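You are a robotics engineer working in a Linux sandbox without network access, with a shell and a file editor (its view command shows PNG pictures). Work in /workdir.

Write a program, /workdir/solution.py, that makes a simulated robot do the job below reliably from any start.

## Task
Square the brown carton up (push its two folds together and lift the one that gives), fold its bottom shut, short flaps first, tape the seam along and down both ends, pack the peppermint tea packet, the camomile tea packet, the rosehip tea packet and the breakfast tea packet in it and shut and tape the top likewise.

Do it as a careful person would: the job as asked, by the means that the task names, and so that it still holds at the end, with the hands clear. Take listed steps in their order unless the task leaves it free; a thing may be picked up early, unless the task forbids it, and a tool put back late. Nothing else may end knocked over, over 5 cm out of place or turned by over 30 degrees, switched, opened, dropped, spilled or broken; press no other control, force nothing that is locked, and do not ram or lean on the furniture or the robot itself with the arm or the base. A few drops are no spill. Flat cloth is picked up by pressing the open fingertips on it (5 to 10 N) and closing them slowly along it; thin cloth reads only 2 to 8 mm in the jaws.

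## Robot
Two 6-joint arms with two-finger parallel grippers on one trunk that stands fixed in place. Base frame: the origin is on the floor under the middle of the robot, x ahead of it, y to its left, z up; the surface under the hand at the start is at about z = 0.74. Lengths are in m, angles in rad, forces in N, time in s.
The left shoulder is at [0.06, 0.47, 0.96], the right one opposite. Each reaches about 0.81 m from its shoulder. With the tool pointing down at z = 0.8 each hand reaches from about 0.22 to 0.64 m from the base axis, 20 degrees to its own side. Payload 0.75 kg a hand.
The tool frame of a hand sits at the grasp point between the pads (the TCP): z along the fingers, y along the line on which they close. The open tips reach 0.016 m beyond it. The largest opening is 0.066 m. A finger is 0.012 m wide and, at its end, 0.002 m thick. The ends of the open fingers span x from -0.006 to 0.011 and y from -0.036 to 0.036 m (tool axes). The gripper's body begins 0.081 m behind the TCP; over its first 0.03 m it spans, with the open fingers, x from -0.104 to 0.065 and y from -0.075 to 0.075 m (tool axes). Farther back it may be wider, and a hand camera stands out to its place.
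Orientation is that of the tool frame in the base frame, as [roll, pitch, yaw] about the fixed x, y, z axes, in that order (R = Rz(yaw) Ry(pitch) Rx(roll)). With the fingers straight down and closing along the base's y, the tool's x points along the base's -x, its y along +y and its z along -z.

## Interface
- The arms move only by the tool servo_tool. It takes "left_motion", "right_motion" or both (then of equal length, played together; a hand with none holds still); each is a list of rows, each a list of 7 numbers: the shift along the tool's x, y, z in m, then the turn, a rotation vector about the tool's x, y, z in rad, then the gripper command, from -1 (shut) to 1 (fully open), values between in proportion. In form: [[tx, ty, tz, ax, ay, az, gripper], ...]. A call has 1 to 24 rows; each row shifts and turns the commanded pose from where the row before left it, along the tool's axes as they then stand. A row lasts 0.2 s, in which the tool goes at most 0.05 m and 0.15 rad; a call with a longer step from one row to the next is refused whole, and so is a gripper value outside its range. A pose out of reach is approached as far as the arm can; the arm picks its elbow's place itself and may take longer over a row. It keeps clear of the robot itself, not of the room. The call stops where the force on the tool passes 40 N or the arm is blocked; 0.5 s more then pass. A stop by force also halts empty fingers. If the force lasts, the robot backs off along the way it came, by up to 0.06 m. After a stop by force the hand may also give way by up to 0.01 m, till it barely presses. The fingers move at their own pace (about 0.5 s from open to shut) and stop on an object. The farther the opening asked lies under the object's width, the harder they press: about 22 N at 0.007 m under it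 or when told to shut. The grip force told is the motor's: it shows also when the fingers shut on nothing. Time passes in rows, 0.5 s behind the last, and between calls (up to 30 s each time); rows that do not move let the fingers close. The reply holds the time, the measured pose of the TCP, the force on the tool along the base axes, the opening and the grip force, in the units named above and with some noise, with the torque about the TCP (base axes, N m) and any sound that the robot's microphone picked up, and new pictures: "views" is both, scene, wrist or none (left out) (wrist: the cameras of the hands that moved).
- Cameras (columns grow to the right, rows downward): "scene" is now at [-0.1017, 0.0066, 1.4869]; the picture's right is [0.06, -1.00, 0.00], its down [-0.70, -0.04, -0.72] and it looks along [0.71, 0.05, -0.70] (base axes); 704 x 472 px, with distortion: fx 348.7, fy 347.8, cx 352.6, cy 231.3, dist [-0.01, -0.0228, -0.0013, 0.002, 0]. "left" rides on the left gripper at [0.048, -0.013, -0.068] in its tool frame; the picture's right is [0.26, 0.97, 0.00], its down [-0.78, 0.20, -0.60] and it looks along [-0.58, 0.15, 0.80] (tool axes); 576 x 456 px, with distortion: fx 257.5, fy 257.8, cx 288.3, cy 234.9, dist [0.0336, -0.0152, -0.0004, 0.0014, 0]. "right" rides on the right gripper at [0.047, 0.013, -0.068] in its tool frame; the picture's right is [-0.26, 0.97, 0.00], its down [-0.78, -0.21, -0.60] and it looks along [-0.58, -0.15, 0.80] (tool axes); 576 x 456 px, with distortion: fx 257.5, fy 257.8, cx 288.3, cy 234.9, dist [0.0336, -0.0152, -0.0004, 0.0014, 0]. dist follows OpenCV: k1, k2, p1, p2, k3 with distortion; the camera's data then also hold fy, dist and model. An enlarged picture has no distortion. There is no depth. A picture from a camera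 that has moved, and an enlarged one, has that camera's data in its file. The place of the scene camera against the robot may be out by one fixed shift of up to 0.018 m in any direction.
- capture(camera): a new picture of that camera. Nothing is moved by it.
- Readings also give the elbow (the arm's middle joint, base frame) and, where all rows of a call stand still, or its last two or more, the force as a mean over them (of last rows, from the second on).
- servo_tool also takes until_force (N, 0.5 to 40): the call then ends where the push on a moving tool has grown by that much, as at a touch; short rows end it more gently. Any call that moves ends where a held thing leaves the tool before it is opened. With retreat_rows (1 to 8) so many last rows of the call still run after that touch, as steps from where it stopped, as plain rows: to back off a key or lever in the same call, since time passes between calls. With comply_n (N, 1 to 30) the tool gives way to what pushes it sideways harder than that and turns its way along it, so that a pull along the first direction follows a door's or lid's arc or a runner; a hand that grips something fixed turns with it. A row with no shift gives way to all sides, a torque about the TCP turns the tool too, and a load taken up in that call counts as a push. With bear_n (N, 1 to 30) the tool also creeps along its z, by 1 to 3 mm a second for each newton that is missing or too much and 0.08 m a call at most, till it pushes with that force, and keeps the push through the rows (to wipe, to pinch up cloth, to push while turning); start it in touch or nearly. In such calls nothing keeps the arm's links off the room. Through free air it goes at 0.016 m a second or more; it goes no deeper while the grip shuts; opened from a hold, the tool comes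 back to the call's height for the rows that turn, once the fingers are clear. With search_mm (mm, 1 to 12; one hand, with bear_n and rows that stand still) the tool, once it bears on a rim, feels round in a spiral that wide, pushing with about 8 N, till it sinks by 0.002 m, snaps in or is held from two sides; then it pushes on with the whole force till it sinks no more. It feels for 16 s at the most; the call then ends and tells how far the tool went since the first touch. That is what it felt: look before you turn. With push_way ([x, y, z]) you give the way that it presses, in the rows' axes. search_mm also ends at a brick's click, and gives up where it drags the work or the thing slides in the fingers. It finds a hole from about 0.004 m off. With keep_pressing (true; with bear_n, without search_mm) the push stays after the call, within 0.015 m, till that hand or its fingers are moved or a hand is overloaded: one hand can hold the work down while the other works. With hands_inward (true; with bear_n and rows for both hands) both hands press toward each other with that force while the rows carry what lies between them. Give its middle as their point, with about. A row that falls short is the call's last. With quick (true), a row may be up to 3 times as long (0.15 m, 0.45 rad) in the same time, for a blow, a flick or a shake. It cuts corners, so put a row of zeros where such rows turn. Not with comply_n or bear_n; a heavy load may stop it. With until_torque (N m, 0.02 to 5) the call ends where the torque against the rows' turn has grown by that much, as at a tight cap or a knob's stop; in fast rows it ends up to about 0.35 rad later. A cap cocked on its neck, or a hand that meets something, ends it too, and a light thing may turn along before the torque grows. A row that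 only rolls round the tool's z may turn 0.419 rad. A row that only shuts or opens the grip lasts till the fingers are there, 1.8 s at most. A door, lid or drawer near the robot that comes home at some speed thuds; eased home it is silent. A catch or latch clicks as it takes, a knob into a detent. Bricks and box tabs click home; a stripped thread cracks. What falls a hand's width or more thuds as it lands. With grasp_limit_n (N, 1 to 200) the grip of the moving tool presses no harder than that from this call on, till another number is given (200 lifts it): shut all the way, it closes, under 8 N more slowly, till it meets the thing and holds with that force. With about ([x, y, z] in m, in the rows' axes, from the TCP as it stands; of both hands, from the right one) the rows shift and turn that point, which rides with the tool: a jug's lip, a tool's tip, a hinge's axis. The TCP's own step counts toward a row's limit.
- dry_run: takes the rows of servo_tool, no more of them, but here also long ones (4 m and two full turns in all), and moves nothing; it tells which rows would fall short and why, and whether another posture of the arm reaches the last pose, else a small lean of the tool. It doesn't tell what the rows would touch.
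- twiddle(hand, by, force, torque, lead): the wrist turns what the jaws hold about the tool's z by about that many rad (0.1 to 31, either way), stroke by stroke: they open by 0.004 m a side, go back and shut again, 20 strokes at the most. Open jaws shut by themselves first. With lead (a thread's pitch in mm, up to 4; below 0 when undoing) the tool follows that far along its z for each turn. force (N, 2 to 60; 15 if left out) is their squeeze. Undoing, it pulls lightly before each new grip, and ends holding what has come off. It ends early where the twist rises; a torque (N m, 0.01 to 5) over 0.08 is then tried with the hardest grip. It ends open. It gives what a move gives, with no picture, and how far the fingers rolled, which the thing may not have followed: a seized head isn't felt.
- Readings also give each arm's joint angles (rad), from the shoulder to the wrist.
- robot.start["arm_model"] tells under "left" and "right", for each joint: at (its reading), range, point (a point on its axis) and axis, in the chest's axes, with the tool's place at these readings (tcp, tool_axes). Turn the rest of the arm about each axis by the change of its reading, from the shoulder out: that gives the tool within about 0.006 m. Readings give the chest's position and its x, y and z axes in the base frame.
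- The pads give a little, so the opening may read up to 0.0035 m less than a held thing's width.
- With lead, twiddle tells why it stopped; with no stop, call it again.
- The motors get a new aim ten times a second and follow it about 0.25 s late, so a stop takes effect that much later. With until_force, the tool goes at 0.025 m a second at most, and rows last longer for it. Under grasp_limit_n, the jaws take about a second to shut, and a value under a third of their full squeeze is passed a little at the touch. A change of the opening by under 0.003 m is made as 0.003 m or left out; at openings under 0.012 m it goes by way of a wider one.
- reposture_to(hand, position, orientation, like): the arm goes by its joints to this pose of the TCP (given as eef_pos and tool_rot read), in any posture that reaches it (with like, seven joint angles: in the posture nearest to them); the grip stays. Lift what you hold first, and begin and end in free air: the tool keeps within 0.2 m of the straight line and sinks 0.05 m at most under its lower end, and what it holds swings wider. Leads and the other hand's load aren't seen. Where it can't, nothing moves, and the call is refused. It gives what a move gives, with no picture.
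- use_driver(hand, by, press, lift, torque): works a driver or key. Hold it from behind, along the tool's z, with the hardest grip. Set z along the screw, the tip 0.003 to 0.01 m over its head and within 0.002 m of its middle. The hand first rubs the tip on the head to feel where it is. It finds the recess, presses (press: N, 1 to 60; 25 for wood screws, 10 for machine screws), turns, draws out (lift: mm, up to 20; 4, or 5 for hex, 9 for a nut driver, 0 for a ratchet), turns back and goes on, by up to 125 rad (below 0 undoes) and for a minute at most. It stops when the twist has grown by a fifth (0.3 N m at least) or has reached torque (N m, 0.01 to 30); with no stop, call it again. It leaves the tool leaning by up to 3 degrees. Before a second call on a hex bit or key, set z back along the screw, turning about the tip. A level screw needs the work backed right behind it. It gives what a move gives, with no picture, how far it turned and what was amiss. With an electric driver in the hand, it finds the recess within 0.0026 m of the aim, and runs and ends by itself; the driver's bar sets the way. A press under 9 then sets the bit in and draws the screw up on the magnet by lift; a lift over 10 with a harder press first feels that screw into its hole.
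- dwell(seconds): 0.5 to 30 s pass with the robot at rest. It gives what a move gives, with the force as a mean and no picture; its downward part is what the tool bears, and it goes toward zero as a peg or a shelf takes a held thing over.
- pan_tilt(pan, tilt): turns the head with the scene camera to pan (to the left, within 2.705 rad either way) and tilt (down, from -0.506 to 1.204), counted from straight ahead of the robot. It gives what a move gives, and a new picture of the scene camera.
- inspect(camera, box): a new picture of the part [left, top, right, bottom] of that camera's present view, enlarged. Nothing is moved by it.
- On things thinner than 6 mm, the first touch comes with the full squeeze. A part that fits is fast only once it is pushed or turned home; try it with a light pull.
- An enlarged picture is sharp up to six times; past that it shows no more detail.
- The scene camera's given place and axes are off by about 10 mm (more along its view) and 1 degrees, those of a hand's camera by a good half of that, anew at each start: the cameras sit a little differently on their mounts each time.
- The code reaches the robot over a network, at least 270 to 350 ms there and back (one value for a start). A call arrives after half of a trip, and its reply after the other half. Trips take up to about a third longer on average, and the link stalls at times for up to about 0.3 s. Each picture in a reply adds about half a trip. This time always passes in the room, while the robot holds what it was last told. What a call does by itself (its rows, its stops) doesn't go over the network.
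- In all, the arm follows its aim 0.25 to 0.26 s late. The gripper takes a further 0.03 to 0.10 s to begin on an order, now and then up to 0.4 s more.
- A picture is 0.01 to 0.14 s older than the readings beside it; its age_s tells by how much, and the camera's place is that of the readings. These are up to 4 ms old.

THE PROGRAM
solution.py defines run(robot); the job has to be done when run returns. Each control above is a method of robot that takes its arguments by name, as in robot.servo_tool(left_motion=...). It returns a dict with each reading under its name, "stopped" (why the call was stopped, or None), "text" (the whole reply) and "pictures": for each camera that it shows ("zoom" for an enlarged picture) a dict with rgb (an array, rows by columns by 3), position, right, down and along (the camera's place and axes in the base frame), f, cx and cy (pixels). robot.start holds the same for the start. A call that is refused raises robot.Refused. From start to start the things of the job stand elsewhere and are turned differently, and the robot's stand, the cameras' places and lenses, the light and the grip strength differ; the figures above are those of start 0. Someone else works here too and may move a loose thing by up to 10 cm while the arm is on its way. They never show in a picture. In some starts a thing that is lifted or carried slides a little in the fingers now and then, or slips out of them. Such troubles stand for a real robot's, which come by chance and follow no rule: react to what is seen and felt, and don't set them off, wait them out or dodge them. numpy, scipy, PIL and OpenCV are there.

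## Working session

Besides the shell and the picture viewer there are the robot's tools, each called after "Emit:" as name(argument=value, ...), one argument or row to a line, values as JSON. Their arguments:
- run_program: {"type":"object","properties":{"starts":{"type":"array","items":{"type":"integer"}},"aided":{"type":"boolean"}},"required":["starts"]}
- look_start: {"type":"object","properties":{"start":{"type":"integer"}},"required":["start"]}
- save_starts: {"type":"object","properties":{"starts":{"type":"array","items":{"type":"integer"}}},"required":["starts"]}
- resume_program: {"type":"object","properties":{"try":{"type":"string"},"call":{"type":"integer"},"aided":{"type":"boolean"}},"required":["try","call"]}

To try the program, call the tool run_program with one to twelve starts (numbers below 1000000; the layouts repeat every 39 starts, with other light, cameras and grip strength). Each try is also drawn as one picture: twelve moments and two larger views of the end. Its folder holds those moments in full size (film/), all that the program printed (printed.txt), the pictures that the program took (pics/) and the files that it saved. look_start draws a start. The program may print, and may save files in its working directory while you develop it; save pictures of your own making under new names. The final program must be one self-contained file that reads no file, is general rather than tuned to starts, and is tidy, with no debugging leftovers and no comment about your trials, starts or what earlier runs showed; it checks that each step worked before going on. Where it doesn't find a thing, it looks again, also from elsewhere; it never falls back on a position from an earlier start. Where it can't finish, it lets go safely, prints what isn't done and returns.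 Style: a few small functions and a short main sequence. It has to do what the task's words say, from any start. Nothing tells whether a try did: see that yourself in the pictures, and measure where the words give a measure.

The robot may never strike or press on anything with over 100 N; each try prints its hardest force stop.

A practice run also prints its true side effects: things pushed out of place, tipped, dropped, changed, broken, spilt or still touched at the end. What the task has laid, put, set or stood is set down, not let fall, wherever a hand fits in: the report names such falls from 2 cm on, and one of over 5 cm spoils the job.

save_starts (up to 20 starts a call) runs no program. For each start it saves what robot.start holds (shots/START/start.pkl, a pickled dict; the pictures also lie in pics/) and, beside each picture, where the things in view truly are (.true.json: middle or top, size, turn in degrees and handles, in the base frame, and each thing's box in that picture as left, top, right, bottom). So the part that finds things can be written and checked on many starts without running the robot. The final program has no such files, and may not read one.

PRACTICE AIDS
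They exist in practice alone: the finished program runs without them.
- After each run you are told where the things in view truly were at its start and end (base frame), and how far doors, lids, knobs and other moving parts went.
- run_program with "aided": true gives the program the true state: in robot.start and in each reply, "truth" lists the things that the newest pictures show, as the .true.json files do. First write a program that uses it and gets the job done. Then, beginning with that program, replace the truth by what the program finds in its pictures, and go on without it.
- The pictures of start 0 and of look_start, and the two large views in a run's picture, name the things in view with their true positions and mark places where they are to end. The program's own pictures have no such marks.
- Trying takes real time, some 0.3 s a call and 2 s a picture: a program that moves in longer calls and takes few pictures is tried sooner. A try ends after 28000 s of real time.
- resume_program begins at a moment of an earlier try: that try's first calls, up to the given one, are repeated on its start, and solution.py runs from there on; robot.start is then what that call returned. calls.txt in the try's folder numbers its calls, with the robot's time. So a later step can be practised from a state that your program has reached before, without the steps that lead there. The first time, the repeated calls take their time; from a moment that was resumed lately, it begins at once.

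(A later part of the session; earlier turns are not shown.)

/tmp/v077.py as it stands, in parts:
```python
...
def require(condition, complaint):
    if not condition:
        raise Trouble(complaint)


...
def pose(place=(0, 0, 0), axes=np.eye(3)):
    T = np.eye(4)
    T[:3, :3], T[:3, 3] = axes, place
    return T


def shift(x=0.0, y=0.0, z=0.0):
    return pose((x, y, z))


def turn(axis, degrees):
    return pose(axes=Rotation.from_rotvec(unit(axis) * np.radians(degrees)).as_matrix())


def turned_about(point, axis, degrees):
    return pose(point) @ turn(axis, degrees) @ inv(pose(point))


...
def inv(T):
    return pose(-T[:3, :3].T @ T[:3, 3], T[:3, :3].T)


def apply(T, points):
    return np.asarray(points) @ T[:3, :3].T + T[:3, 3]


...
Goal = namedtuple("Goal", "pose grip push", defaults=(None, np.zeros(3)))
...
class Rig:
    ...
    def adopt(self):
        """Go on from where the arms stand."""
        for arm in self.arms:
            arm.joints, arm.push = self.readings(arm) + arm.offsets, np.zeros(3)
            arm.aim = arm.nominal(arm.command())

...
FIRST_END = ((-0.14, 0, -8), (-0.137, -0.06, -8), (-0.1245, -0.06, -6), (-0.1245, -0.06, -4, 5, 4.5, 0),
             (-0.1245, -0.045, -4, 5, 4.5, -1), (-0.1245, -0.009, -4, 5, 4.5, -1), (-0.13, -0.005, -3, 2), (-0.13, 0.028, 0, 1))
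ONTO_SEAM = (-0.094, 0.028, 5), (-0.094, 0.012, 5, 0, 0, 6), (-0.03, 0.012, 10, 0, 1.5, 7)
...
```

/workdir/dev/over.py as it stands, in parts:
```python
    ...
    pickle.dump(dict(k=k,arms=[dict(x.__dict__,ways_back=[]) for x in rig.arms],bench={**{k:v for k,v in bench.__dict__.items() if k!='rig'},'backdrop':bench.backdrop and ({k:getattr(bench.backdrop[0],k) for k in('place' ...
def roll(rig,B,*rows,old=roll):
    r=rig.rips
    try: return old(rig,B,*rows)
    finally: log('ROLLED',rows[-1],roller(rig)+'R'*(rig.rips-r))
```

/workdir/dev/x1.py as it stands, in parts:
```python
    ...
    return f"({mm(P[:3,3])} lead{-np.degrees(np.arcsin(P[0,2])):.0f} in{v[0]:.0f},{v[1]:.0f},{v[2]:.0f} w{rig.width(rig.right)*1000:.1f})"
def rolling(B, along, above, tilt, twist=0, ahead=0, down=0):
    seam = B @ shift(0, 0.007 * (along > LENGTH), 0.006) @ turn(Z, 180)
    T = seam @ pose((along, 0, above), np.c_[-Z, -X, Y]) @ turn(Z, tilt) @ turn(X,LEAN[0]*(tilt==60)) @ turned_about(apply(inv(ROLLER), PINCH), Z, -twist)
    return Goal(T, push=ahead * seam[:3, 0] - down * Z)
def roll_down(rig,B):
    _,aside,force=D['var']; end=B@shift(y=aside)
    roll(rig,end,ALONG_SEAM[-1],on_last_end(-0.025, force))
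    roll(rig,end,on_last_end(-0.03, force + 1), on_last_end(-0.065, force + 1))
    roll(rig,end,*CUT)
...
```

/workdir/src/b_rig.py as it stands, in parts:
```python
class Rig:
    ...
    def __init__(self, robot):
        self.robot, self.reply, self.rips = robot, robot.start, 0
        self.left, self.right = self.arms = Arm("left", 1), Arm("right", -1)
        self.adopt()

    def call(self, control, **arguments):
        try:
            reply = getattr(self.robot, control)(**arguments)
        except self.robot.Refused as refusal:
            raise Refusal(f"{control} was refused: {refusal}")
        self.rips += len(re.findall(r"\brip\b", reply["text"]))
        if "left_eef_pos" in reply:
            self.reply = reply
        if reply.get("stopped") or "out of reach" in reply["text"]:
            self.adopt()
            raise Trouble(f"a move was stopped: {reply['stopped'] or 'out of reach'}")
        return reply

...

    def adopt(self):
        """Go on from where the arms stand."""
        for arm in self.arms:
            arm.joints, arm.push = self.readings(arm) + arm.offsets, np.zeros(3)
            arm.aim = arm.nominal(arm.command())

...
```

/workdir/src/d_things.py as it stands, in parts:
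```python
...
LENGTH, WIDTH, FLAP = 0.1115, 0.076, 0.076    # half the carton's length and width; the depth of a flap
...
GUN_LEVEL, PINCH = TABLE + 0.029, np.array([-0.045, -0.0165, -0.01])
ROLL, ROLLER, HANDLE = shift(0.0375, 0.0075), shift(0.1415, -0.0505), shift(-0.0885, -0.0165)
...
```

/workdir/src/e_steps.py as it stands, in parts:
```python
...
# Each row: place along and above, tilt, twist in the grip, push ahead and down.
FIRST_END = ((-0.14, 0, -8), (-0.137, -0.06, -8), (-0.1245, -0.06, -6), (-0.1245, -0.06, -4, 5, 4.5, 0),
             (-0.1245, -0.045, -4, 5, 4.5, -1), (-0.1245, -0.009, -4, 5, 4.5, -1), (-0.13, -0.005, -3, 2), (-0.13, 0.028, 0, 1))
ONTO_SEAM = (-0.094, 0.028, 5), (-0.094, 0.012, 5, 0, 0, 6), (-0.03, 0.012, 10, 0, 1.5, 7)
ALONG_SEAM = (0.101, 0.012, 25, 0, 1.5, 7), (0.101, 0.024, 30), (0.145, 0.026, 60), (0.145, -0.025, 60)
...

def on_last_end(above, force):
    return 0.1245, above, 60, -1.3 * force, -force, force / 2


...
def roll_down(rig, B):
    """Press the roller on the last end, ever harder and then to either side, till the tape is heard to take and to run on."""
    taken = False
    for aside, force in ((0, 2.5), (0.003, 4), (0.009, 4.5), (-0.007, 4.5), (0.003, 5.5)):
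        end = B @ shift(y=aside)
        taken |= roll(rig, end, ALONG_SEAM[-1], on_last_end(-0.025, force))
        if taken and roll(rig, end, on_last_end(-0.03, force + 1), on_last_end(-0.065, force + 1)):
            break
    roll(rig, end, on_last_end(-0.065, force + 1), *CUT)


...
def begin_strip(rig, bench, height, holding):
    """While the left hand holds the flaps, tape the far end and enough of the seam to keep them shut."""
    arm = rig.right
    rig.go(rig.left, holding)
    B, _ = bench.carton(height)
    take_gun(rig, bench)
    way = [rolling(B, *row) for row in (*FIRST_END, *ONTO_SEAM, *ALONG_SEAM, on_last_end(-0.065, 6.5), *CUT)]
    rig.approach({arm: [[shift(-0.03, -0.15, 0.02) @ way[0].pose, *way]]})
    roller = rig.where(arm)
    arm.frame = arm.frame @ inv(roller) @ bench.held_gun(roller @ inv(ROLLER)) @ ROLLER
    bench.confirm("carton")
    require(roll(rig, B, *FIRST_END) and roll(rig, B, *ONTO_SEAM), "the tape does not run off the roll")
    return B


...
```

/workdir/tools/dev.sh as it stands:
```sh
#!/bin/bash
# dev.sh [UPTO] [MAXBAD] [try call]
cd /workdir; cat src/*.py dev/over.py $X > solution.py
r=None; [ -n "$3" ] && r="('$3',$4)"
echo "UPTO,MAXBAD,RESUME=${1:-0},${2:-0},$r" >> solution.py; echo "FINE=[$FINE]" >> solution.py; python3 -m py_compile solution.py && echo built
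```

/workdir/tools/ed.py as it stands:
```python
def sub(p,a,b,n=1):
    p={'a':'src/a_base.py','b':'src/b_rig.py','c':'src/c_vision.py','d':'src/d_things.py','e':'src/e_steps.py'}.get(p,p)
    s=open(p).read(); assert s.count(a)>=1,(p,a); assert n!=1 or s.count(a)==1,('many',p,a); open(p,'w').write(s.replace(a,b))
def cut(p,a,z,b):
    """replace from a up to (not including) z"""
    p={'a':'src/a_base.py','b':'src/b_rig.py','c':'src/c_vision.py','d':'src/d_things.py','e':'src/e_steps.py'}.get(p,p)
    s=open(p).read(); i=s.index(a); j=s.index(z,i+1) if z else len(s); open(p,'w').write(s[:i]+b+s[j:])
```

```bash
cd /workdir && python3 - <<'E'
exec(open('tools/ed.py').read())
cut('e','FIRST_END = ','ONTO_SEAM =','')
sub('e','''def on_last_end(above, force):''','''def up_first_end(force):
    pressing = [(-0.1245, above, -4, force + 0.5, force, down) for above, down in ((-0.06, 0), (-0.045, -1), (-0.009, -1))]
    return (-0.14, 0.01, -8), (-0.137, -0.06, -8), (-0.1245, -0.06, -6), *pressing, (-0.13, -0.005, -3, 2), (-0.13, 0.028, 0, 1)


def on_last_end(above, force):''')
cut('e','def rolling(','def roll(rig','''def rolling(B, along, above, tilt, twist=0, ahead=0, down=0):
    swerve, cant = 0.007 * (along > LENGTH), -4 * (tilt > 50)   # against the gun's giving way sideways as it leans on the last end
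    seam = B @ shift(0, swerve, 0.006) @ turn(Z, 180)
    T = seam @ pose((along, 0, above), np.c_[-Z, -X, Y]) @ turn(Z, tilt) @ turn(X, cant)
    return Goal(T @ turned_about(apply(inv(ROLLER), PINCH), Z, -twist), push=ahead * seam[:3, 0] - down * Z)


''')
sub('e','((0, 2.5), (0.003, 4), (0.009, 4.5), (-0.007, 4.5), (0.003, 5.5))','((0.001, 3), (0.006, 4.5), (0.014, 4.5), (0.022, 5), (-0.006, 5.5))')
sub('e','(*FIRST_END, *ONTO_SEAM, *ALONG','(*up_first_end(7), *ONTO_SEAM, *ALONG')
sub('e','''    require(roll(rig, B, *FIRST_END) and roll(rig, B, *ONTO_SEAM), "the tape does not run off the roll")
''','''    passes = (roll(rig, B @ shift(y=aside), *up_first_end(force)) for aside, force in ((0, 4.5), (0.003, 6), (-0.004, 7)))
    require(any(passes) and roll(rig, B, *ONTO_SEAM), "the tape does not run off the roll")
''')
sub('b','''        if reply.get("stopped") or "out of reach" in reply["text"]:
            self.adopt()
''','''        halted = [arm for arm in self.arms if reply.get("stopped") or f"{arm.name} hand out of reach" in reply["text"]]
        if halted:
            self.adopt(halted)
''')
sub('b','''        self.adopt()

    def call''','''        self.adopt(self.arms)

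    def call''')
sub('b','''    def adopt(self):
        """Go on from where the arms stand."""
        for arm in self.arms:''','''    def adopt(self, arms):
        """Go on from where the arms stand."""
        for arm in arms:''')
E
grep -n "adopt" src/*.py tools/*.py dev/over.py; grep -rh "out of reach" runs/*/log.txt | grep '>>' | sed 's/.*>> //' | cut -c1-70 | sort | uniq -c | sort -rn | head; cat tools/m.sh
```

```text
src/b_rig.py:7:        self.adopt(self.arms)
src/b_rig.py:19:            self.adopt(halted)
src/b_rig.py:38:    def adopt(self, arms):
      2 ["right hand out of reach, approached as far as the arm can: row 7 (ro
      2 ["right hand out of reach, approached as far as the arm can: row 3 (ro
      1 ["right hand out of reach, approached as far as the arm can: row 9 (ro
      1 ["right hand out of reach, approached as far as the arm can: row 8 (ro
      1 ["right hand out of reach, approached as far as the arm can: row 6 (ro
      1 ["right hand out of reach, approached as far as the arm can: row 5 (ro
      1 ["right hand out of reach, approached as far as the arm can: row 4 (ro
      1 ["right hand out of reach, approached as far as the arm can: row 2 (ro
      1 ["right hand out of reach, approached as far as the arm can: row 13 (r
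      1 ["right hand out of reach, approached as far as the arm can: row 1 (ro
#!/bin/bash
# only layouts with findings, at most ~2500 chars; full output in /tmp/mock.txt
cd /workdir; python3 tools/mock2.py "$@" > /tmp/mock.txt 2>&1
python3 - <<'P'
import re
t=open('/tmp/mock.txt').read(); out=''
for b in re.split(r'\n(?=\d+ t=)',t):
    l=b.strip().split('\n')
    l=[re.sub(r'noarc\w+ ?|x[lr][a-z]{4} ?','',x) for x in l]
    if len(l)>1: out+=l[0].split()[0]+': '+' '.join(x.strip() for x in l[1:]).replace("the work is out of an arm's reach",'reach')[:150]+'\n'
print(out[:2500])
P
```

```bash
cd /workdir && python3 - <<'E'
exec(open('tools/ed.py').read())
sub('e','(-0.14, 0.01, -8)','(-0.14, 0, -8)')
sub('b','''f"{arm.name} hand out of reach" in reply["text"]]''','''re.search(f"({arm.name}|both).*out of reach", reply["text"])]''')
E
grep -n -A22 '^GUN_WEIGHT' src/e_steps.py; time tools/m.sh; time JIT=1 CHECK=0 tools/m.sh
```

```text
415:GUN_WEIGHT, GUN_MIDDLE = 4.4, np.array([0.0265, 0, 0])
416-
417-# The roller's way up one end, along the seam and round to the other end, where tilting the gun at last brings the blade on.
418-# Each row: place along and above, tilt, twist in the grip, push ahead and down.
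419-ONTO_SEAM = (-0.094, 0.028, 5), (-0.094, 0.012, 5, 0, 0, 6), (-0.03, 0.012, 10, 0, 1.5, 7)
420-ALONG_SEAM = (0.101, 0.012, 25, 0, 1.5, 7), (0.101, 0.024, 30), (0.145, 0.026, 60), (0.145, -0.025, 60)
421-CUT = (0.1245, -0.055, 33, -4, -2, 0), (0.15, -0.03, 35), (0.15, 0.04, 20), (0, 0.07, 0)
422-
423-
424-def up_first_end(force):
425-    pressing = [(-0.1245, above, -4, force + 0.5, force, down) for above, down in ((-0.06, 0), (-0.045, -1), (-0.009, -1))]
426-    return (-0.14, 0, -8), (-0.137, -0.06, -8), (-0.1245, -0.06, -6), *pressing, (-0.13, -0.005, -3, 2), (-0.13, 0.028, 0, 1)
427-
428-
429-def on_last_end(above, force):
430-    return 0.1245, above, 60, -1.3 * force, -force, force / 2
431-
432-
433-def rolling(B, along, above, tilt, twist=0, ahead=0, down=0):
434-    swerve, cant = 0.007 * (along > LENGTH), -4 * (tilt > 50)   # against the gun's giving way sideways as it leans on the last end
435-    seam = B @ shift(0, swerve, 0.006) @ turn(Z, 180)
436-    T = seam @ pose((along, 0, above), np.c_[-Z, -X, Y]) @ turn(Z, tilt) @ turn(X, cant)
437-    return Goal(T @ turned_about(apply(inv(ROLLER), PINCH), Z, -twist), push=ahead * seam[:3, 0] - down * Z)


real	2m7.037s
user	4m8.110s
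sys	0m0.215s

real	1m12.396s
user	2m21.131s
sys	0m0.129s
```

```bash
cd /workdir
tools/dev.sh 0 9
```

```text
built
```

Emit:
run_program(
  starts=[126,128,140,144,150,151,152,153,154,155,156,157],
  aided=true,
)

```text
start 126: the program ran to its end; ended at 1217 s after 468 calls; force stops 0; side effects: none; picture: runs/079_start126/film.png
truly, at the start (base frame, m): brown carton middle [0.331, -0.183, 0.742], turned -81.0 degrees; peppermint tea packet middle [0.372, 0.075, 0.759], turned 65.0 degrees; brown carton inside top [0.29, -0.189, 0.818], turned -81.0 degrees; camomile tea packet middle [0.338, 0.189, 0.759], turned -72.0 degrees; rosehip tea packet middle [0.528, -0.035, 0.759], turned -100.0 degrees; breakfast tea packet middle [0.521, 0.087, 0.759], turned -16.0 degrees; brown carton left wall middle [0.326, -0.148, 0.748], turned to 2.0 degrees (shut 90.0, open 0.0); brown carton back wall middle [0.354, -0.331, 0.751], turned to 178.0 degrees (shut 90.0, open 0.0); brown carton left top flap middle [0.408, -0.136, 0.748], turned to 0.0 degrees (shut 90.0, open 0.0); brown carton front top flap middle [0.417, -0.17, 0.742], turned to 0.0 degrees (shut 90.0, open 0.0); brown carton back top flap middle [0.439, -0.318, 0.751], turned to 0.0 degrees (shut 90.0, open 0.0); brown carton left bottom flap middle [0.245, -0.16, 0.748], turned to 0.0 degrees (shut 90.0, open 0.0); brown carton front bottom flap middle [0.246, -0.196, 0.742], turned to 0.0 degrees (shut 90.0, open 0.0); brown carton back bottom flap middle [0.268, -0.344, 0.751], turned to 0.0 degrees (shut 90.0, open 0.0); leaflet middle [0.694, -0.126, 0.873], turned -87.0 degrees
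truly, at the end (base frame, m): peppermint tea packet middle [0.44, -0.187, 0.766], turned -126.0 degrees; camomile tea packet middle [0.303, -0.092, 0.766], turned 61.0 degrees; rosehip tea packet middle [0.349, -0.121, 0.765], turned 60.0 degrees; breakfast tea packet middle [0.39, -0.152, 0.765], turned 59.0 degrees; red tape gun middle [0.399, -0.605, 0.769], turned -8.0 degrees
truly, parts that move: brown carton left wall turns from 90 (shut) to 0 (open) degrees: 2 at the start, 2 to 135 on the way, 87.5 at the end; brown carton back wall turns from 90 (shut) to 0 (open) degrees: 178 at the start, 45 to 178 on the way, 92.5 at the end; brown carton left top flap turns from 90 (shut) to 0 (open) degrees: 0 at the start, 0 to 92.7 on the way, 89.9 at the end; brown carton front top flap turns from 90 (shut) to 0 (open) degrees: 0 at the start, -0.6 to 90.4 on the way, 90.2 at the end; brown carton back top flap turns from 90 (shut) to 0 (open) degrees: 0 at the start, 0 to 90.3 on the way, 90.1 at the end; brown carton left bottom flap turns from 90 (shut) to 0 (open) degrees: 0 at the start, 0 to 103.6 on the way, 89.7 at the end; brown carton front bottom flap turns from 90 (shut) to 0 (open) degrees: 0 at the start, -1.5 to 90.7 on the way, 90 at the end; brown carton back bottom flap turns from 90 (shut) to 0 (open) degrees: 0 at the start, -1.5 to 90.3 on the way, 90 at the end
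pack: the camomile tea has been moved
The carton is packed and taped.

start 128: the program ran to its end; ended at 1331 s after 518 calls; force stops 0; side effects: none; picture: runs/079_start128/film.png
truly, at the start (base frame, m): brown carton middle [0.412, 0.011, 0.742], turned -108.0 degrees; peppermint tea packet middle [0.383, 0.338, 0.759], turned 164.0 degrees; brown carton inside top [0.372, 0.025, 0.818], turned -108.0 degrees; camomile tea packet middle [0.378, 0.232, 0.759], turned 153.0 degrees; rosehip tea packet middle [0.248, 0.301, 0.759], turned 78.0 degrees; breakfast tea packet middle [0.536, 0.202, 0.759], turned 42.0 degrees; brown carton front bottom flap middle [0.33, 0.038, 0.742], turned to 0.0 degrees (shut 90.0, open 0.0); brown carton back bottom flap middle [0.284, -0.104, 0.751], turned to 0.0 degrees (shut 90.0, open 0.0); brown carton back wall middle [0.366, -0.131, 0.751], turned to 178.0 degrees (shut 90.0, open 0.0); brown carton left bottom flap middle [0.345, 0.07, 0.748], turned to 0.0 degrees (shut 90.0, open 0.0); brown carton left wall middle [0.423, 0.045, 0.748], turned to 2.0 degrees (shut 90.0, open 0.0); brown carton front top flap middle [0.494, -0.015, 0.742], turned to 0.0 degrees (shut 90.0, open 0.0); brown carton back top flap middle [0.448, -0.158, 0.751], turned to 0.0 degrees (shut 90.0, open 0.0); brown carton left top flap middle [0.501, 0.019, 0.748], turned to 0.0 degrees (shut 90.0, open 0.0); leaflet middle [0.721, -0.006, 0.873], turned -97.0 degrees
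truly, at the end (base frame, m): brown carton middle [0.421, -0.05, 0.79], turned -34.0 degrees; peppermint tea packet middle [0.437, -0.18, 0.766], turned 52.0 degrees; camomile tea packet middle [0.299, -0.087, 0.766], turned 60.0 degrees; rosehip tea packet middle [0.344, -0.114, 0.766], turned 59.0 degrees; breakfast tea packet middle [0.385, -0.15, 0.765], turned 56.0 degrees; red tape gun middle [0.478, -0.401, 0.769], turned 25.0 degrees
truly, parts that move: brown carton front bottom flap turns from 90 (shut) to 0 (open) degrees: 0 at the start, -1.5 to 90.7 on the way, 90 at the end; brown carton back bottom flap turns from 90 (shut) to 0 (open) degrees: 0 at the start, -1.4 to 90.3 on the way, 90 at the end; brown carton back wall turns from 90 (shut) to 0 (open) degrees: 178 at the start, 45 to 178 on the way, 92.5 at the end; brown carton left bottom flap turns from 90 (shut) to 0 (open) degrees: 0 at the start, 0 to 104.3 on the way, 89.7 at the end; brown carton left wall turns from 90 (shut) to 0 (open) degrees: 2 at the start, 2 to 135 on the way, 87.5 at the end; brown carton front top flap turns from 90 (shut) to 0 (open) degrees: 0 at the start, -0.8 to 90.4 on the way, 90.2 at the end; brown carton back top flap turns from 90 (shut) to 0 (open) degrees: 0 at the start, 0 to 90.3 on the way, 90.1 at the end; brown carton left top flap turns from 90 (shut) to 0 (open) degrees: 0 at the start, 0 to 95.9 on the way, 89.9 at the end
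lay ready: the rosehip tea has been moved
seal: the tape does not cover the seam and both ends
The carton is packed and taped.

start 140: the program ran to its end; ended at 1180 s after 471 calls; force stops 0; side effects: none; picture: runs/079_start140/film.png
truly, at the start (base frame, m): brown carton middle [0.38, -0.156, 0.742], turned -88.0 degrees; peppermint tea packet middle [0.597, -0.042, 0.759], turned -92.0 degrees; brown carton inside top [0.338, -0.158, 0.818], turned -88.0 degrees; camomile tea packet middle [0.344, 0.179, 0.759], turned -56.0 degrees; rosehip tea packet middle [0.45, 0.041, 0.759], turned 117.0 degrees; breakfast tea packet middle [0.572, 0.087, 0.759], turned 170.0 degrees; brown carton left bottom flap middle [0.297, -0.124, 0.748], turned to 0.0 degrees (shut 90.0, open 0.0); brown carton left wall middle [0.379, -0.121, 0.748], turned to 2.0 degrees (shut 90.0, open 0.0); brown carton front bottom flap middle [0.294, -0.159, 0.742], turned to 0.0 degrees (shut 90.0, open 0.0); brown carton left top flap middle [0.462, -0.119, 0.748], turned to 0.0 degrees (shut 90.0, open 0.0); brown carton front top flap middle [0.466, -0.154, 0.742], turned to 0.0 degrees (shut 90.0, open 0.0); brown carton back bottom flap middle [0.298, -0.309, 0.751], turned to 0.0 degrees (shut 90.0, open 0.0); brown carton back wall middle [0.385, -0.306, 0.751], turned to 178.0 degrees (shut 90.0, open 0.0); brown carton back top flap middle [0.471, -0.304, 0.751], turned to 0.0 degrees (shut 90.0, open 0.0)
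truly, at the end (base frame, m): brown carton middle [0.418, -0.053, 0.79], turned -33.0 degrees; peppermint tea packet middle [0.438, -0.181, 0.766], turned -125.0 degrees; camomile tea packet middle [0.299, -0.086, 0.766], turned 60.0 degrees; rosehip tea packet middle [0.344, -0.114, 0.766], turned -121.0 degrees; breakfast tea packet middle [0.386, -0.148, 0.765], turned 57.0 degrees; red tape gun middle [0.558, -0.512, 0.769], turned 21.0 degrees
truly, parts that move: brown carton left bottom flap turns from 90 (shut) to 0 (open) degrees: 0 at the start, 0 to 104.7 on the way, 89.7 at the end; brown carton left wall turns from 90 (shut) to 0 (open) degrees: 2 at the start, 2 to 135 on the way, 87.5 at the end; brown carton front bottom flap turns from 90 (shut) to 0 (open) degrees: 0 at the start, -1.5 to 90.7 on the way, 90 at the end; brown carton left top flap turns from 90 (shut) to 0 (open) degrees: 0 at the start, 0 to 92.4 on the way, 89.9 at the end; brown carton front top flap turns from 90 (shut) to 0 (open) degrees: 0 at the start, -0.5 to 90.4 on the way, 90.2 at the end; brown carton back bottom flap turns from 90 (shut) to 0 (open) degrees: 0 at the start, -1.5 to 90.3 on the way, 90 at the end; brown carton back wall turns from 90 (shut) to 0 (open) degrees: 178 at the start, 45 to 178 on the way, 92.5 at the end; brown carton back top flap turns from 90 (shut) to 0 (open) degrees: 0 at the start, -0.6 to 90.3 on the way, 90.1 at the end
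lay ready: a move was stopped: stopped in row 5 (right hand): the held thing left the tool; the commanded pose is now the measured one
The carton is packed and taped.

start 144: the program ran to its end; ended at 1091 s after 423 calls; force stops 0; side effects: none; picture: runs/079_start144/film.png
truly, at the start (base frame, m): brown carton middle [0.478, -0.17, 0.742], turned -94.0 degrees; peppermint tea packet middle [0.409, 0.013, 0.759], turned -56.0 degrees; brown carton inside top [0.436, -0.168, 0.818], turned -94.0 degrees; camomile tea packet middle [0.387, 0.124, 0.759], turned -110.0 degrees; rosehip tea packet middle [0.516, 0.024, 0.759], turned -147.0 degrees; breakfast tea packet middle [0.526, 0.17, 0.759], turned 150.0 degrees; brown carton left bottom flap middle [0.398, -0.13, 0.748], turned to 0.0 degrees (shut 90.0, open 0.0); brown carton front bottom flap middle [0.392, -0.165, 0.742], turned to 0.0 degrees (shut 90.0, open 0.0); brown carton back bottom flap middle [0.383, -0.315, 0.751], turned to 0.0 degrees (shut 90.0, open 0.0); brown carton left wall middle [0.48, -0.135, 0.748], turned to 2.0 degrees (shut 90.0, open 0.0); brown carton back wall middle [0.469, -0.32, 0.751], turned to 178.0 degrees (shut 90.0, open 0.0); brown carton left top flap middle [0.563, -0.14, 0.748], turned to 0.0 degrees (shut 90.0, open 0.0); brown carton front top flap middle [0.564, -0.176, 0.742], turned to 0.0 degrees (shut 90.0, open 0.0); brown carton back top flap middle [0.555, -0.325, 0.751], turned to 0.0 degrees (shut 90.0, open 0.0); leaflet middle [0.738, -0.086, 0.873], turned -103.0 degrees
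truly, at the end (base frame, m): brown carton middle [0.428, -0.055, 0.79], turned -35.0 degrees; peppermint tea packet middle [0.444, -0.183, 0.766], turned 53.0 degrees; camomile tea packet middle [0.309, -0.084, 0.766], turned 59.0 degrees; rosehip tea packet middle [0.351, -0.114, 0.766], turned 58.0 degrees; breakfast tea packet middle [0.393, -0.15, 0.765], turned 53.0 degrees; red tape gun middle [0.455, -0.52, 0.769], turned 13.0 degrees
truly, parts that move: brown carton left bottom flap turns from 90 (shut) to 0 (open) degrees: 0 at the start, 0 to 104.8 on the way, 89.7 at the end; brown carton front bottom flap turns from 90 (shut) to 0 (open) degrees: 0 at the start, -1.5 to 90.7 on the way, 90 at the end; brown carton back bottom flap turns from 90 (shut) to 0 (open) degrees: 0 at the start, -1.5 to 90.3 on the way, 90 at the end; brown carton left wall turns from 90 (shut) to 0 (open) degrees: 2 at the start, 2 to 135 on the way, 87.5 at the end; brown carton back wall turns from 90 (shut) to 0 (open) degrees: 178 at the start, 45 to 178 on the way, 92.5 at the end; brown carton left top flap turns from 90 (shut) to 0 (open) degrees: 0 at the start, 0 to 94 on the way, 89.9 at the end; brown carton front top flap turns from 90 (shut) to 0 (open) degrees: 0 at the start, -1.3 to 90.4 on the way, 90.2 at the end; brown carton back top flap turns from 90 (shut) to 0 (open) degrees: 0 at the start, -0.1 to 90.3 on the way, 90.1 at the end
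The carton is packed and taped.

start 150: the program ran to its end; ended at 1155 s after 453 calls; force stops 0; side effects: none; picture: runs/079_start150/film.png
truly, at the start (base frame, m): brown carton middle [0.352, -0.218, 0.742], turned -73.0 degrees; peppermint tea packet middle [0.433, 0.179, 0.759], turned -76.0 degrees; brown carton inside top [0.311, -0.23, 0.818], turned -73.0 degrees; camomile tea packet middle [0.31, 0.077, 0.759], turned -24.0 degrees; rosehip tea packet middle [0.348, -0.031, 0.759], turned 129.0 degrees; breakfast tea packet middle [0.504, -0.045, 0.759], turned -147.0 degrees; brown carton back wall middle [0.395, -0.361, 0.751], turned to 178.0 degrees (shut 90.0, open 0.0); brown carton back top flap middle [0.477, -0.337, 0.751], turned to 0.0 degrees (shut 90.0, open 0.0); brown carton back bottom flap middle [0.312, -0.386, 0.751], turned to 0.0 degrees (shut 90.0, open 0.0); brown carton left wall middle [0.342, -0.184, 0.748], turned to 2.0 degrees (shut 90.0, open 0.0); brown carton front top flap middle [0.435, -0.193, 0.742], turned to 0.0 degrees (shut 90.0, open 0.0); brown carton front bottom flap middle [0.269, -0.242, 0.742], turned to 0.0 degrees (shut 90.0, open 0.0); red tape gun middle [0.414, -0.553, 0.769], turned 9.0 degrees; brown carton left top flap middle [0.421, -0.16, 0.748], turned to 0.0 degrees (shut 90.0, open 0.0); brown carton left bottom flap middle [0.263, -0.208, 0.748], turned to 0.0 degrees (shut 90.0, open 0.0); leaflet middle [0.704, -0.148, 0.873], turned -89.0 degrees
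truly, at the end (base frame, m): brown carton middle [0.42, -0.055, 0.79], turned -35.0 degrees; peppermint tea packet middle [0.436, -0.185, 0.766], turned 53.0 degrees; camomile tea packet middle [0.3, -0.085, 0.766], turned 58.0 degrees; rosehip tea packet middle [0.346, -0.114, 0.766], turned -123.0 degrees; breakfast tea packet middle [0.388, -0.149, 0.765], turned 53.0 degrees; red tape gun middle [0.421, -0.549, 0.769], turned 7.0 degrees
truly, parts that move: brown carton back wall turns from 90 (shut) to 0 (open) degrees: 178 at the start, 45 to 178 on the way, 92.5 at the end; brown carton back top flap turns from 90 (shut) to 0 (open) degrees: 0 at the start, -0.1 to 90.3 on the way, 90 at the end; brown carton back bottom flap turns from 90 (shut) to 0 (open) degrees: 0 at the start, -1.5 to 90.3 on the way, 89.9 at the end; brown carton left wall turns from 90 (shut) to 0 (open) degrees: 2 at the start, 2 to 135 on the way, 87.5 at the end; brown carton front top flap turns from 90 (shut) to 0 (open) degrees: 0 at the start, -0.4 to 90.4 on the way, 89.4 at the end; brown carton front bottom flap turns from 90 (shut) to 0 (open) degrees: 0 at the start, -1.5 to 90.6 on the way, 90 at the end; brown carton left top flap turns from 90 (shut) to 0 (open) degrees: 0 at the start, 0 to 92.6 on the way, 89.7 at the end; brown carton left bottom flap turns from 90 (shut) to 0 (open) degrees: 0 at the start, 0 to 101.3 on the way, 89.7 at the end
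The carton is packed and taped.

start 151: the program ran to its end; ended at 1115 s after 432 calls; force stops 0; side effects: none; picture: runs/079_start151/film.png
truly, at the start (base frame, m): peppermint tea packet middle [0.255, 0.175, 0.759], turned -82.0 degrees; brown carton inside top [0.276, -0.041, 0.818], turned -83.0 degrees; camomile tea packet middle [0.419, 0.206, 0.759], turned 53.0 degrees; rosehip tea packet middle [0.333, 0.199, 0.759], turned 87.0 degrees; breakfast tea packet middle [0.537, 0.318, 0.759], turned -158.0 degrees; brown carton left wall middle [0.314, -0.001, 0.748], turned to 2.0 degrees (shut 90.0, open 0.0); brown carton left top flap middle [0.395, 0.009, 0.748], turned to 0.0 degrees (shut 90.0, open 0.0); brown carton front top flap middle [0.404, -0.025, 0.742], turned to 0.0 degrees (shut 90.0, open 0.0); brown carton left bottom flap middle [0.232, -0.011, 0.748], turned to 0.0 degrees (shut 90.0, open 0.0); brown carton back wall middle [0.337, -0.184, 0.751], turned to 178.0 degrees (shut 90.0, open 0.0); brown carton front bottom flap middle [0.232, -0.046, 0.742], turned to 0.0 degrees (shut 90.0, open 0.0); brown carton back top flap middle [0.422, -0.174, 0.751], turned to 0.0 degrees (shut 90.0, open 0.0); brown carton back bottom flap middle [0.251, -0.195, 0.751], turned to 0.0 degrees (shut 90.0, open 0.0); leaflet middle [0.688, 0.01, 0.873], turned -88.0 degrees
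truly, at the end (base frame, m): brown carton middle [0.42, -0.053, 0.79], turned -35.0 degrees; peppermint tea packet middle [0.439, -0.179, 0.766], turned -127.0 degrees; camomile tea packet middle [0.302, -0.08, 0.766], turned -122.0 degrees; rosehip tea packet middle [0.344, -0.112, 0.766], turned 56.0 degrees; breakfast tea packet middle [0.389, -0.14, 0.765], turned -125.0 degrees; red tape gun middle [0.556, -0.436, 0.769], turned 12.0 degrees
truly, parts that move: brown carton left wall turns from 90 (shut) to 0 (open) degrees: 2 at the start, 2 to 135 on the way, 87.5 at the end; brown carton left top flap turns from 90 (shut) to 0 (open) degrees: 0 at the start, 0 to 91.9 on the way, 89.7 at the end; brown carton front top flap turns from 90 (shut) to 0 (open) degrees: 0 at the start, -1 to 90.3 on the way, 90 at the end; brown carton left bottom flap turns from 90 (shut) to 0 (open) degrees: 0 at the start, 0 to 103.3 on the way, 89.7 at the end; brown carton back wall turns from 90 (shut) to 0 (open) degrees: 178 at the start, 45 to 178 on the way, 92.5 at the end; brown carton front bottom flap turns from 90 (shut) to 0 (open) degrees: 0 at the start, -1.5 to 90.7 on the way, 90 at the end; brown carton back top flap turns from 90 (shut) to 0 (open) degrees: 0 at the start, 0 to 90.3 on the way, 89.9 at the end; brown carton back bottom flap turns from 90 (shut) to 0 (open) degrees: 0 at the start, -1.5 to 90.3 on the way, 90 at the end
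The carton is packed and taped.

start 152: the program ran to its end; ended at 1075 s after 425 calls; force stops 0; side effects: none; picture: runs/079_start152/film.png
truly, at the start (base frame, m): brown carton middle [0.478, -0.157, 0.742], turned -99.0 degrees; peppermint tea packet middle [0.306, 0.031, 0.759], turned 175.0 degrees; brown carton inside top [0.437, -0.15, 0.818], turned -99.0 degrees; camomile tea packet middle [0.265, 0.146, 0.759], turned -37.0 degrees; rosehip tea packet middle [0.463, 0.031, 0.759], turned -168.0 degrees; breakfast tea packet middle [0.394, 0.136, 0.759], turned -54.0 degrees; brown carton front bottom flap middle [0.393, -0.143, 0.742], turned to 0.0 degrees (shut 90.0, open 0.0); brown carton left bottom flap middle [0.402, -0.109, 0.748], turned to 0.0 degrees (shut 90.0, open 0.0); brown carton left wall middle [0.484, -0.122, 0.748], turned to 2.0 degrees (shut 90.0, open 0.0); brown carton back bottom flap middle [0.369, -0.291, 0.751], turned to 0.0 degrees (shut 90.0, open 0.0); brown carton back wall middle [0.454, -0.305, 0.751], turned to 178.0 degrees (shut 90.0, open 0.0); brown carton left top flap middle [0.565, -0.135, 0.748], turned to 0.0 degrees (shut 90.0, open 0.0); brown carton front top flap middle [0.563, -0.171, 0.742], turned to 0.0 degrees (shut 90.0, open 0.0); brown carton back top flap middle [0.539, -0.319, 0.751], turned to 0.0 degrees (shut 90.0, open 0.0); leaflet middle [0.723, -0.153, 0.873], turned -99.0 degrees
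truly, at the end (base frame, m): brown carton middle [0.416, -0.055, 0.79], turned -35.0 degrees; peppermint tea packet middle [0.431, -0.183, 0.766], turned 52.0 degrees; camomile tea packet middle [0.296, -0.083, 0.766], turned 58.0 degrees; rosehip tea packet middle [0.339, -0.114, 0.766], turned 56.0 degrees; breakfast tea packet middle [0.382, -0.146, 0.765], turned 54.0 degrees; red tape gun middle [0.502, -0.605, 0.769], turned 35.0 degrees
truly, parts that move: brown carton front bottom flap turns from 90 (shut) to 0 (open) degrees: 0 at the start, -1.5 to 90.7 on the way, 90 at the end; brown carton left bottom flap turns from 90 (shut) to 0 (open) degrees: 0 at the start, 0 to 104 on the way, 89.7 at the end; brown carton left wall turns from 90 (shut) to 0 (open) degrees: 2 at the start, 2 to 135 on the way, 87.5 at the end; brown carton back bottom flap turns from 90 (shut) to 0 (open) degrees: 0 at the start, -1.5 to 90.3 on the way, 90 at the end; brown carton back wall turns from 90 (shut) to 0 (open) degrees: 178 at the start, 45 to 178 on the way, 92.5 at the end; brown carton left top flap turns from 90 (shut) to 0 (open) degrees: 0 at the start, 0 to 94.6 on the way, 89.9 at the end; brown carton front top flap turns from 90 (shut) to 0 (open) degrees: 0 at the start, -0.9 to 90.4 on the way, 90.2 at the end; brown carton back top flap turns from 90 (shut) to 0 (open) degrees: 0 at the start, 0 to 90.3 on the way, 90.1 at the end
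The carton is packed and taped.

start 153: the program ran to its end; ended at 1222 s after 477 calls; force stops 0; side effects: none; picture: runs/079_start153/film.png
truly, at the start (base frame, m): brown carton middle [0.426, -0.292, 0.742], turned -94.0 degrees; peppermint tea packet middle [0.427, 0.042, 0.759], turned 174.0 degrees; brown carton inside top [0.384, -0.288, 0.818], turned -94.0 degrees; camomile tea packet middle [0.279, -0.002, 0.759], turned -48.0 degrees; rosehip tea packet middle [0.447, -0.068, 0.759], turned -122.0 degrees; breakfast tea packet middle [0.329, 0.168, 0.759], turned 125.0 degrees; brown carton left bottom flap middle [0.347, -0.25, 0.748], turned to 0.0 degrees (shut 90.0, open 0.0); brown carton left wall middle [0.429, -0.257, 0.748], turned to 2.0 degrees (shut 90.0, open 0.0); brown carton front bottom flap middle [0.34, -0.285, 0.742], turned to 0.0 degrees (shut 90.0, open 0.0); brown carton left top flap middle [0.511, -0.263, 0.748], turned to 0.0 degrees (shut 90.0, open 0.0); brown carton front top flap middle [0.512, -0.298, 0.742], turned to 0.0 degrees (shut 90.0, open 0.0); brown carton back bottom flap middle [0.328, -0.434, 0.751], turned to 0.0 degrees (shut 90.0, open 0.0); brown carton back wall middle [0.414, -0.441, 0.751], turned to 178.0 degrees (shut 90.0, open 0.0); brown carton back top flap middle [0.501, -0.448, 0.751], turned to 0.0 degrees (shut 90.0, open 0.0); leaflet middle [0.717, -0.34, 0.873], turned -102.0 degrees
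truly, at the end (base frame, m): brown carton middle [0.424, -0.049, 0.79], turned -34.0 degrees; peppermint tea packet middle [0.441, -0.18, 0.766], turned -126.0 degrees; camomile tea packet middle [0.304, -0.081, 0.766], turned -122.0 degrees; rosehip tea packet middle [0.351, -0.107, 0.766], turned 57.0 degrees; breakfast tea packet middle [0.389, -0.145, 0.765], turned -124.0 degrees; red tape gun middle [0.364, -0.653, 0.769], turned 13.0 degrees
truly, parts that move: brown carton left bottom flap turns from 90 (shut) to 0 (open) degrees: 0 at the start, 0 to 102 on the way, 89.7 at the end; brown carton left wall turns from 90 (shut) to 0 (open) degrees: 2 at the start, 2 to 135 on the way, 87.5 at the end; brown carton front bottom flap turns from 90 (shut) to 0 (open) degrees: 0 at the start, -1.5 to 90.6 on the way, 89.9 at the end; brown carton left top flap turns from 90 (shut) to 0 (open) degrees: 0 at the start, 0 to 94.8 on the way, 89.7 at the end; brown carton front top flap turns from 90 (shut) to 0 (open) degrees: 0 at the start, -0.4 to 90.4 on the way, 89.5 at the end; brown carton back bottom flap turns from 90 (shut) to 0 (open) degrees: 0 at the start, -1.5 to 90.3 on the way, 89.9 at the end; brown carton back wall turns from 90 (shut) to 0 (open) degrees: 178 at the start, 45 to 178 on the way, 92.5 at the end; brown carton back top flap turns from 90 (shut) to 0 (open) degrees: 0 at the start, 0 to 90.3 on the way, 90 at the end
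The carton is packed and taped.

start 154: the program ran to its end; ended at 1167 s after 479 calls; force stops 0; side effects: none; picture: runs/079_start154/film.png
truly, at the start (base frame, m): brown carton middle [0.353, -0.254, 0.742], turned -100.0 degrees; peppermint tea packet middle [0.319, -0.052, 0.759], turned -173.0 degrees; brown carton inside top [0.311, -0.246, 0.818], turned -100.0 degrees; camomile tea packet middle [0.326, 0.242, 0.759], turned 126.0 degrees; rosehip tea packet middle [0.509, -0.074, 0.759], turned -60.0 degrees; breakfast tea packet middle [0.489, 0.046, 0.759], turned 42.0 degrees; brown carton left wall middle [0.359, -0.219, 0.748], turned to 2.0 degrees (shut 90.0, open 0.0); brown carton left top flap middle [0.44, -0.234, 0.748], turned to 0.0 degrees (shut 90.0, open 0.0); brown carton front top flap middle [0.438, -0.269, 0.742], turned to 0.0 degrees (shut 90.0, open 0.0); brown carton back wall middle [0.326, -0.401, 0.751], turned to 178.0 degrees (shut 90.0, open 0.0); brown carton back top flap middle [0.411, -0.417, 0.751], turned to 0.0 degrees (shut 90.0, open 0.0); brown carton left bottom flap middle [0.278, -0.205, 0.748], turned to 0.0 degrees (shut 90.0, open 0.0); brown carton front bottom flap middle [0.268, -0.239, 0.742], turned to 0.0 degrees (shut 90.0, open 0.0); brown carton back bottom flap middle [0.241, -0.386, 0.751], turned to 0.0 degrees (shut 90.0, open 0.0); red tape gun middle [0.531, -0.56, 0.769], turned 16.0 degrees; leaflet middle [0.723, -0.097, 0.873], turned -85.0 degrees
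truly, at the end (base frame, m): brown carton middle [0.415, -0.046, 0.79], turned -31.0 degrees; peppermint tea packet middle [0.438, -0.175, 0.766], turned 56.0 degrees; camomile tea packet middle [0.298, -0.084, 0.766], turned 63.0 degrees; rosehip tea packet middle [0.342, -0.112, 0.766], turned 61.0 degrees; breakfast tea packet middle [0.387, -0.144, 0.765], turned 58.0 degrees; red tape gun middle [0.543, -0.546, 0.769], turned 18.0 degrees
truly, parts that move: brown carton left wall turns from 90 (shut) to 0 (open) degrees: 2 at the start, 2 to 135 on the way, 87.5 at the end; brown carton left top flap turns from 90 (shut) to 0 (open) degrees: 0 at the start, 0 to 94 on the way, 89.9 at the end; brown carton front top flap turns from 90 (shut) to 0 (open) degrees: 0 at the start, -0.5 to 90.4 on the way, 90.2 at the end; brown carton back wall turns from 90 (shut) to 0 (open) degrees: 178 at the start, 45 to 178 on the way, 92.5 at the end; brown carton back top flap turns from 90 (shut) to 0 (open) degrees: 0 at the start, 0 to 90.3 on the way, 90.1 at the end; brown carton left bottom flap turns from 90 (shut) to 0 (open) degrees: 0 at the start, 0 to 103.5 on the way, 89.7 at the end; brown carton front bottom flap turns from 90 (shut) to 0 (open) degrees: 0 at the start, -1.5 to 90.7 on the way, 90 at the end; brown carton back bottom flap turns from 90 (shut) to 0 (open) degrees: 0 at the start, -1.5 to 90.3 on the way, 90 at the end
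lay ready: a move was stopped: stopped in row 7 (left hand): the held thing left the tool; the commanded pose is now the measured one
lay ready: the peppermint tea has been moved
The carton is packed and taped.

start 155: the program ran to its end; ended at 1123 s after 439 calls; force stops 0; side effects: none; picture: runs/079_start155/film.png
truly, at the start (base frame, m): brown carton middle [0.363, -0.177, 0.742], turned -84.0 degrees; peppermint tea packet middle [0.436, 0.127, 0.759], turned 43.0 degrees; brown carton inside top [0.321, -0.181, 0.818], turned -84.0 degrees; camomile tea packet middle [0.431, 0.274, 0.759], turned 142.0 degrees; rosehip tea packet middle [0.442, 0.01, 0.759], turned 48.0 degrees; breakfast tea packet middle [0.552, 0.078, 0.759], turned 114.0 degrees; brown carton left wall middle [0.36, -0.142, 0.748], turned to 2.0 degrees (shut 90.0, open 0.0); brown carton left top flap middle [0.442, -0.134, 0.748], turned to 0.0 degrees (shut 90.0, open 0.0); brown carton front top flap middle [0.449, -0.169, 0.742], turned to 0.0 degrees (shut 90.0, open 0.0); brown carton left bottom flap middle [0.277, -0.15, 0.748], turned to 0.0 degrees (shut 90.0, open 0.0); brown carton front bottom flap middle [0.277, -0.186, 0.742], turned to 0.0 degrees (shut 90.0, open 0.0); brown carton back wall middle [0.378, -0.327, 0.751], turned to 178.0 degrees (shut 90.0, open 0.0); brown carton back top flap middle [0.464, -0.318, 0.751], turned to 0.0 degrees (shut 90.0, open 0.0); brown carton back bottom flap middle [0.292, -0.335, 0.751], turned to 0.0 degrees (shut 90.0, open 0.0); leaflet middle [0.733, -0.133, 0.873], turned -96.0 degrees
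truly, at the end (base frame, m): brown carton middle [0.42, -0.053, 0.79], turned -34.0 degrees; peppermint tea packet middle [0.434, -0.184, 0.766], turned -128.0 degrees; camomile tea packet middle [0.296, -0.091, 0.766], turned 58.0 degrees; rosehip tea packet middle [0.343, -0.118, 0.766], turned -122.0 degrees; breakfast tea packet middle [0.385, -0.154, 0.765], turned -126.0 degrees; red tape gun middle [0.449, -0.601, 0.769], turned 3.0 degrees
truly, parts that move: brown carton left wall turns from 90 (shut) to 0 (open) degrees: 2 at the start, 2 to 135 on the way, 87.5 at the end; brown carton left top flap turns from 90 (shut) to 0 (open) degrees: 0 at the start, 0 to 95.6 on the way, 89.7 at the end; brown carton front top flap turns from 90 (shut) to 0 (open) degrees: 0 at the start, -1.4 to 90.4 on the way, 89.4 at the end; brown carton left bottom flap turns from 90 (shut) to 0 (open) degrees: 0 at the start, 0 to 101.5 on the way, 89.7 at the end; brown carton front bottom flap turns from 90 (shut) to 0 (open) degrees: 0 at the start, -1.5 to 90.5 on the way, 90 at the end; brown carton back wall turns from 90 (shut) to 0 (open) degrees: 178 at the start, 45 to 178 on the way, 92.5 at the end; brown carton back top flap turns from 90 (shut) to 0 (open) degrees: 0 at the start, -0.1 to 90.3 on the way, 90 at the end; brown carton back bottom flap turns from 90 (shut) to 0 (open) degrees: 0 at the start, -1.5 to 90.3 on the way, 90 at the end
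begin strip: a move was stopped: stopped in row 5 (right hand): the held thing left the tool; the commanded pose is now the measured one
The carton is packed and taped.

start 156: the program ran to its end; ended at 1105 s after 435 calls; force stops 0; side effects: none; picture: runs/079_start156/film.png
truly, at the start (base frame, m): brown carton middle [0.467, -0.092, 0.742], turned -96.0 degrees; peppermint tea packet middle [0.298, 0.058, 0.759], turned 175.0 degrees; brown carton inside top [0.425, -0.088, 0.818], turned -96.0 degrees; camomile tea packet middle [0.345, 0.256, 0.759], turned -179.0 degrees; rosehip tea packet middle [0.473, 0.135, 0.759], turned 41.0 degrees; breakfast tea packet middle [0.472, 0.24, 0.759], turned -158.0 degrees; brown carton left bottom flap middle [0.388, -0.049, 0.748], turned to 0.0 degrees (shut 90.0, open 0.0); brown carton front bottom flap middle [0.381, -0.083, 0.742], turned to 0.0 degrees (shut 90.0, open 0.0); brown carton back bottom flap middle [0.365, -0.232, 0.751], turned to 0.0 degrees (shut 90.0, open 0.0); brown carton left wall middle [0.47, -0.057, 0.748], turned to 2.0 degrees (shut 90.0, open 0.0); brown carton back wall middle [0.451, -0.241, 0.751], turned to 178.0 degrees (shut 90.0, open 0.0); brown carton left top flap middle [0.552, -0.066, 0.748], turned to 0.0 degrees (shut 90.0, open 0.0); brown carton front top flap middle [0.552, -0.101, 0.742], turned to 0.0 degrees (shut 90.0, open 0.0); brown carton back top flap middle [0.537, -0.25, 0.751], turned to 0.0 degrees (shut 90.0, open 0.0)
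truly, at the end (base frame, m): brown carton middle [0.417, -0.058, 0.79], turned -35.0 degrees; peppermint tea packet middle [0.433, -0.185, 0.766], turned 51.0 degrees; camomile tea packet middle [0.296, -0.09, 0.766], turned -121.0 degrees; rosehip tea packet middle [0.338, -0.123, 0.766], turned -122.0 degrees; breakfast tea packet middle [0.386, -0.15, 0.765], turned -126.0 degrees; red tape gun middle [0.503, -0.515, 0.769], turned 4.0 degrees
truly, parts that move: brown carton left bottom flap turns from 90 (shut) to 0 (open) degrees: 0 at the start, 0 to 103.9 on the way, 89.7 at the end; brown carton front bottom flap turns from 90 (shut) to 0 (open) degrees: 0 at the start, -1.5 to 90.7 on the way, 90 at the end; brown carton back bottom flap turns from 90 (shut) to 0 (open) degrees: 0 at the start, -1.5 to 90.3 on the way, 90 at the end; brown carton left wall turns from 90 (shut) to 0 (open) degrees: 2 at the start, 2 to 135 on the way, 87.5 at the end; brown carton back wall turns from 90 (shut) to 0 (open) degrees: 178 at the start, 45 to 178 on the way, 92.5 at the end; brown carton left top flap turns from 90 (shut) to 0 (open) degrees: 0 at the start, 0 to 94.5 on the way, 89.7 at the end; brown carton front top flap turns from 90 (shut) to 0 (open) degrees: 0 at the start, -0.9 to 90.4 on the way, 89.6 at the end; brown carton back top flap turns from 90 (shut) to 0 (open) degrees: 0 at the start, -0.3 to 90.3 on the way, 90 at the end
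pack: the breakfast tea has been moved
The carton is packed and taped.

start 157: the program ran to its end; ended at 1137 s after 437 calls; force stops 0; side effects: none; picture: runs/079_start157/film.png
truly, at the start (base frame, m): brown carton middle [0.355, -0.191, 0.742], turned -96.0 degrees; peppermint tea packet middle [0.276, 0.046, 0.759], turned -38.0 degrees; brown carton inside top [0.314, -0.186, 0.818], turned -96.0 degrees; camomile tea packet middle [0.235, 0.172, 0.759], turned 11.0 degrees; rosehip tea packet middle [0.467, -0.025, 0.759], turned -78.0 degrees; breakfast tea packet middle [0.501, 0.144, 0.759], turned 26.0 degrees; brown carton left bottom flap middle [0.277, -0.147, 0.748], turned to 0.0 degrees (shut 90.0, open 0.0); brown carton front bottom flap middle [0.27, -0.182, 0.742], turned to 0.0 degrees (shut 90.0, open 0.0); brown carton left wall middle [0.359, -0.156, 0.748], turned to 2.0 degrees (shut 90.0, open 0.0); brown carton left top flap middle [0.441, -0.165, 0.748], turned to 0.0 degrees (shut 90.0, open 0.0); brown carton front top flap middle [0.441, -0.2, 0.742], turned to 0.0 degrees (shut 90.0, open 0.0); brown carton back bottom flap middle [0.253, -0.331, 0.751], turned to 0.0 degrees (shut 90.0, open 0.0); brown carton back wall middle [0.339, -0.34, 0.751], turned to 178.0 degrees (shut 90.0, open 0.0); brown carton back top flap middle [0.425, -0.349, 0.751], turned to 0.0 degrees (shut 90.0, open 0.0)
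truly, at the end (base frame, m): brown carton middle [0.416, -0.048, 0.79], turned -33.0 degrees; peppermint tea packet middle [0.436, -0.176, 0.766], turned 55.0 degrees; camomile tea packet middle [0.296, -0.08, 0.766], turned -121.0 degrees; rosehip tea packet middle [0.342, -0.108, 0.766], turned 57.0 degrees; breakfast tea packet middle [0.381, -0.143, 0.765], turned -124.0 degrees; red tape gun middle [0.384, -0.567, 0.769], turned 2.0 degrees
truly, parts that move: brown carton left bottom flap turns from 90 (shut) to 0 (open) degrees: 0 at the start, 0 to 102.6 on the way, 89.7 at the end; brown carton front bottom flap turns from 90 (shut) to 0 (open) degrees: 0 at the start, -1.5 to 90.6 on the way, 90 at the end; brown carton left wall turns from 90 (shut) to 0 (open) degrees: 2 at the start, 2 to 135 on the way, 87.5 at the end; brown carton left top flap turns from 90 (shut) to 0 (open) degrees: 0 at the start, 0 to 92.1 on the way, 89.7 at the end; brown carton front top flap turns from 90 (shut) to 0 (open) degrees: 0 at the start, -0.6 to 90.3 on the way, 89.4 at the end; brown carton back bottom flap turns from 90 (shut) to 0 (open) degrees: 0 at the start, -1.5 to 90.3 on the way, 90 at the end; brown carton back wall turns from 90 (shut) to 0 (open) degrees: 178 at the start, 45 to 178 on the way, 92.5 at the end; brown carton back top flap turns from 90 (shut) to 0 (open) degrees: 0 at the start, -0.2 to 90.3 on the way, 90 at the end
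The carton is packed and taped.
```

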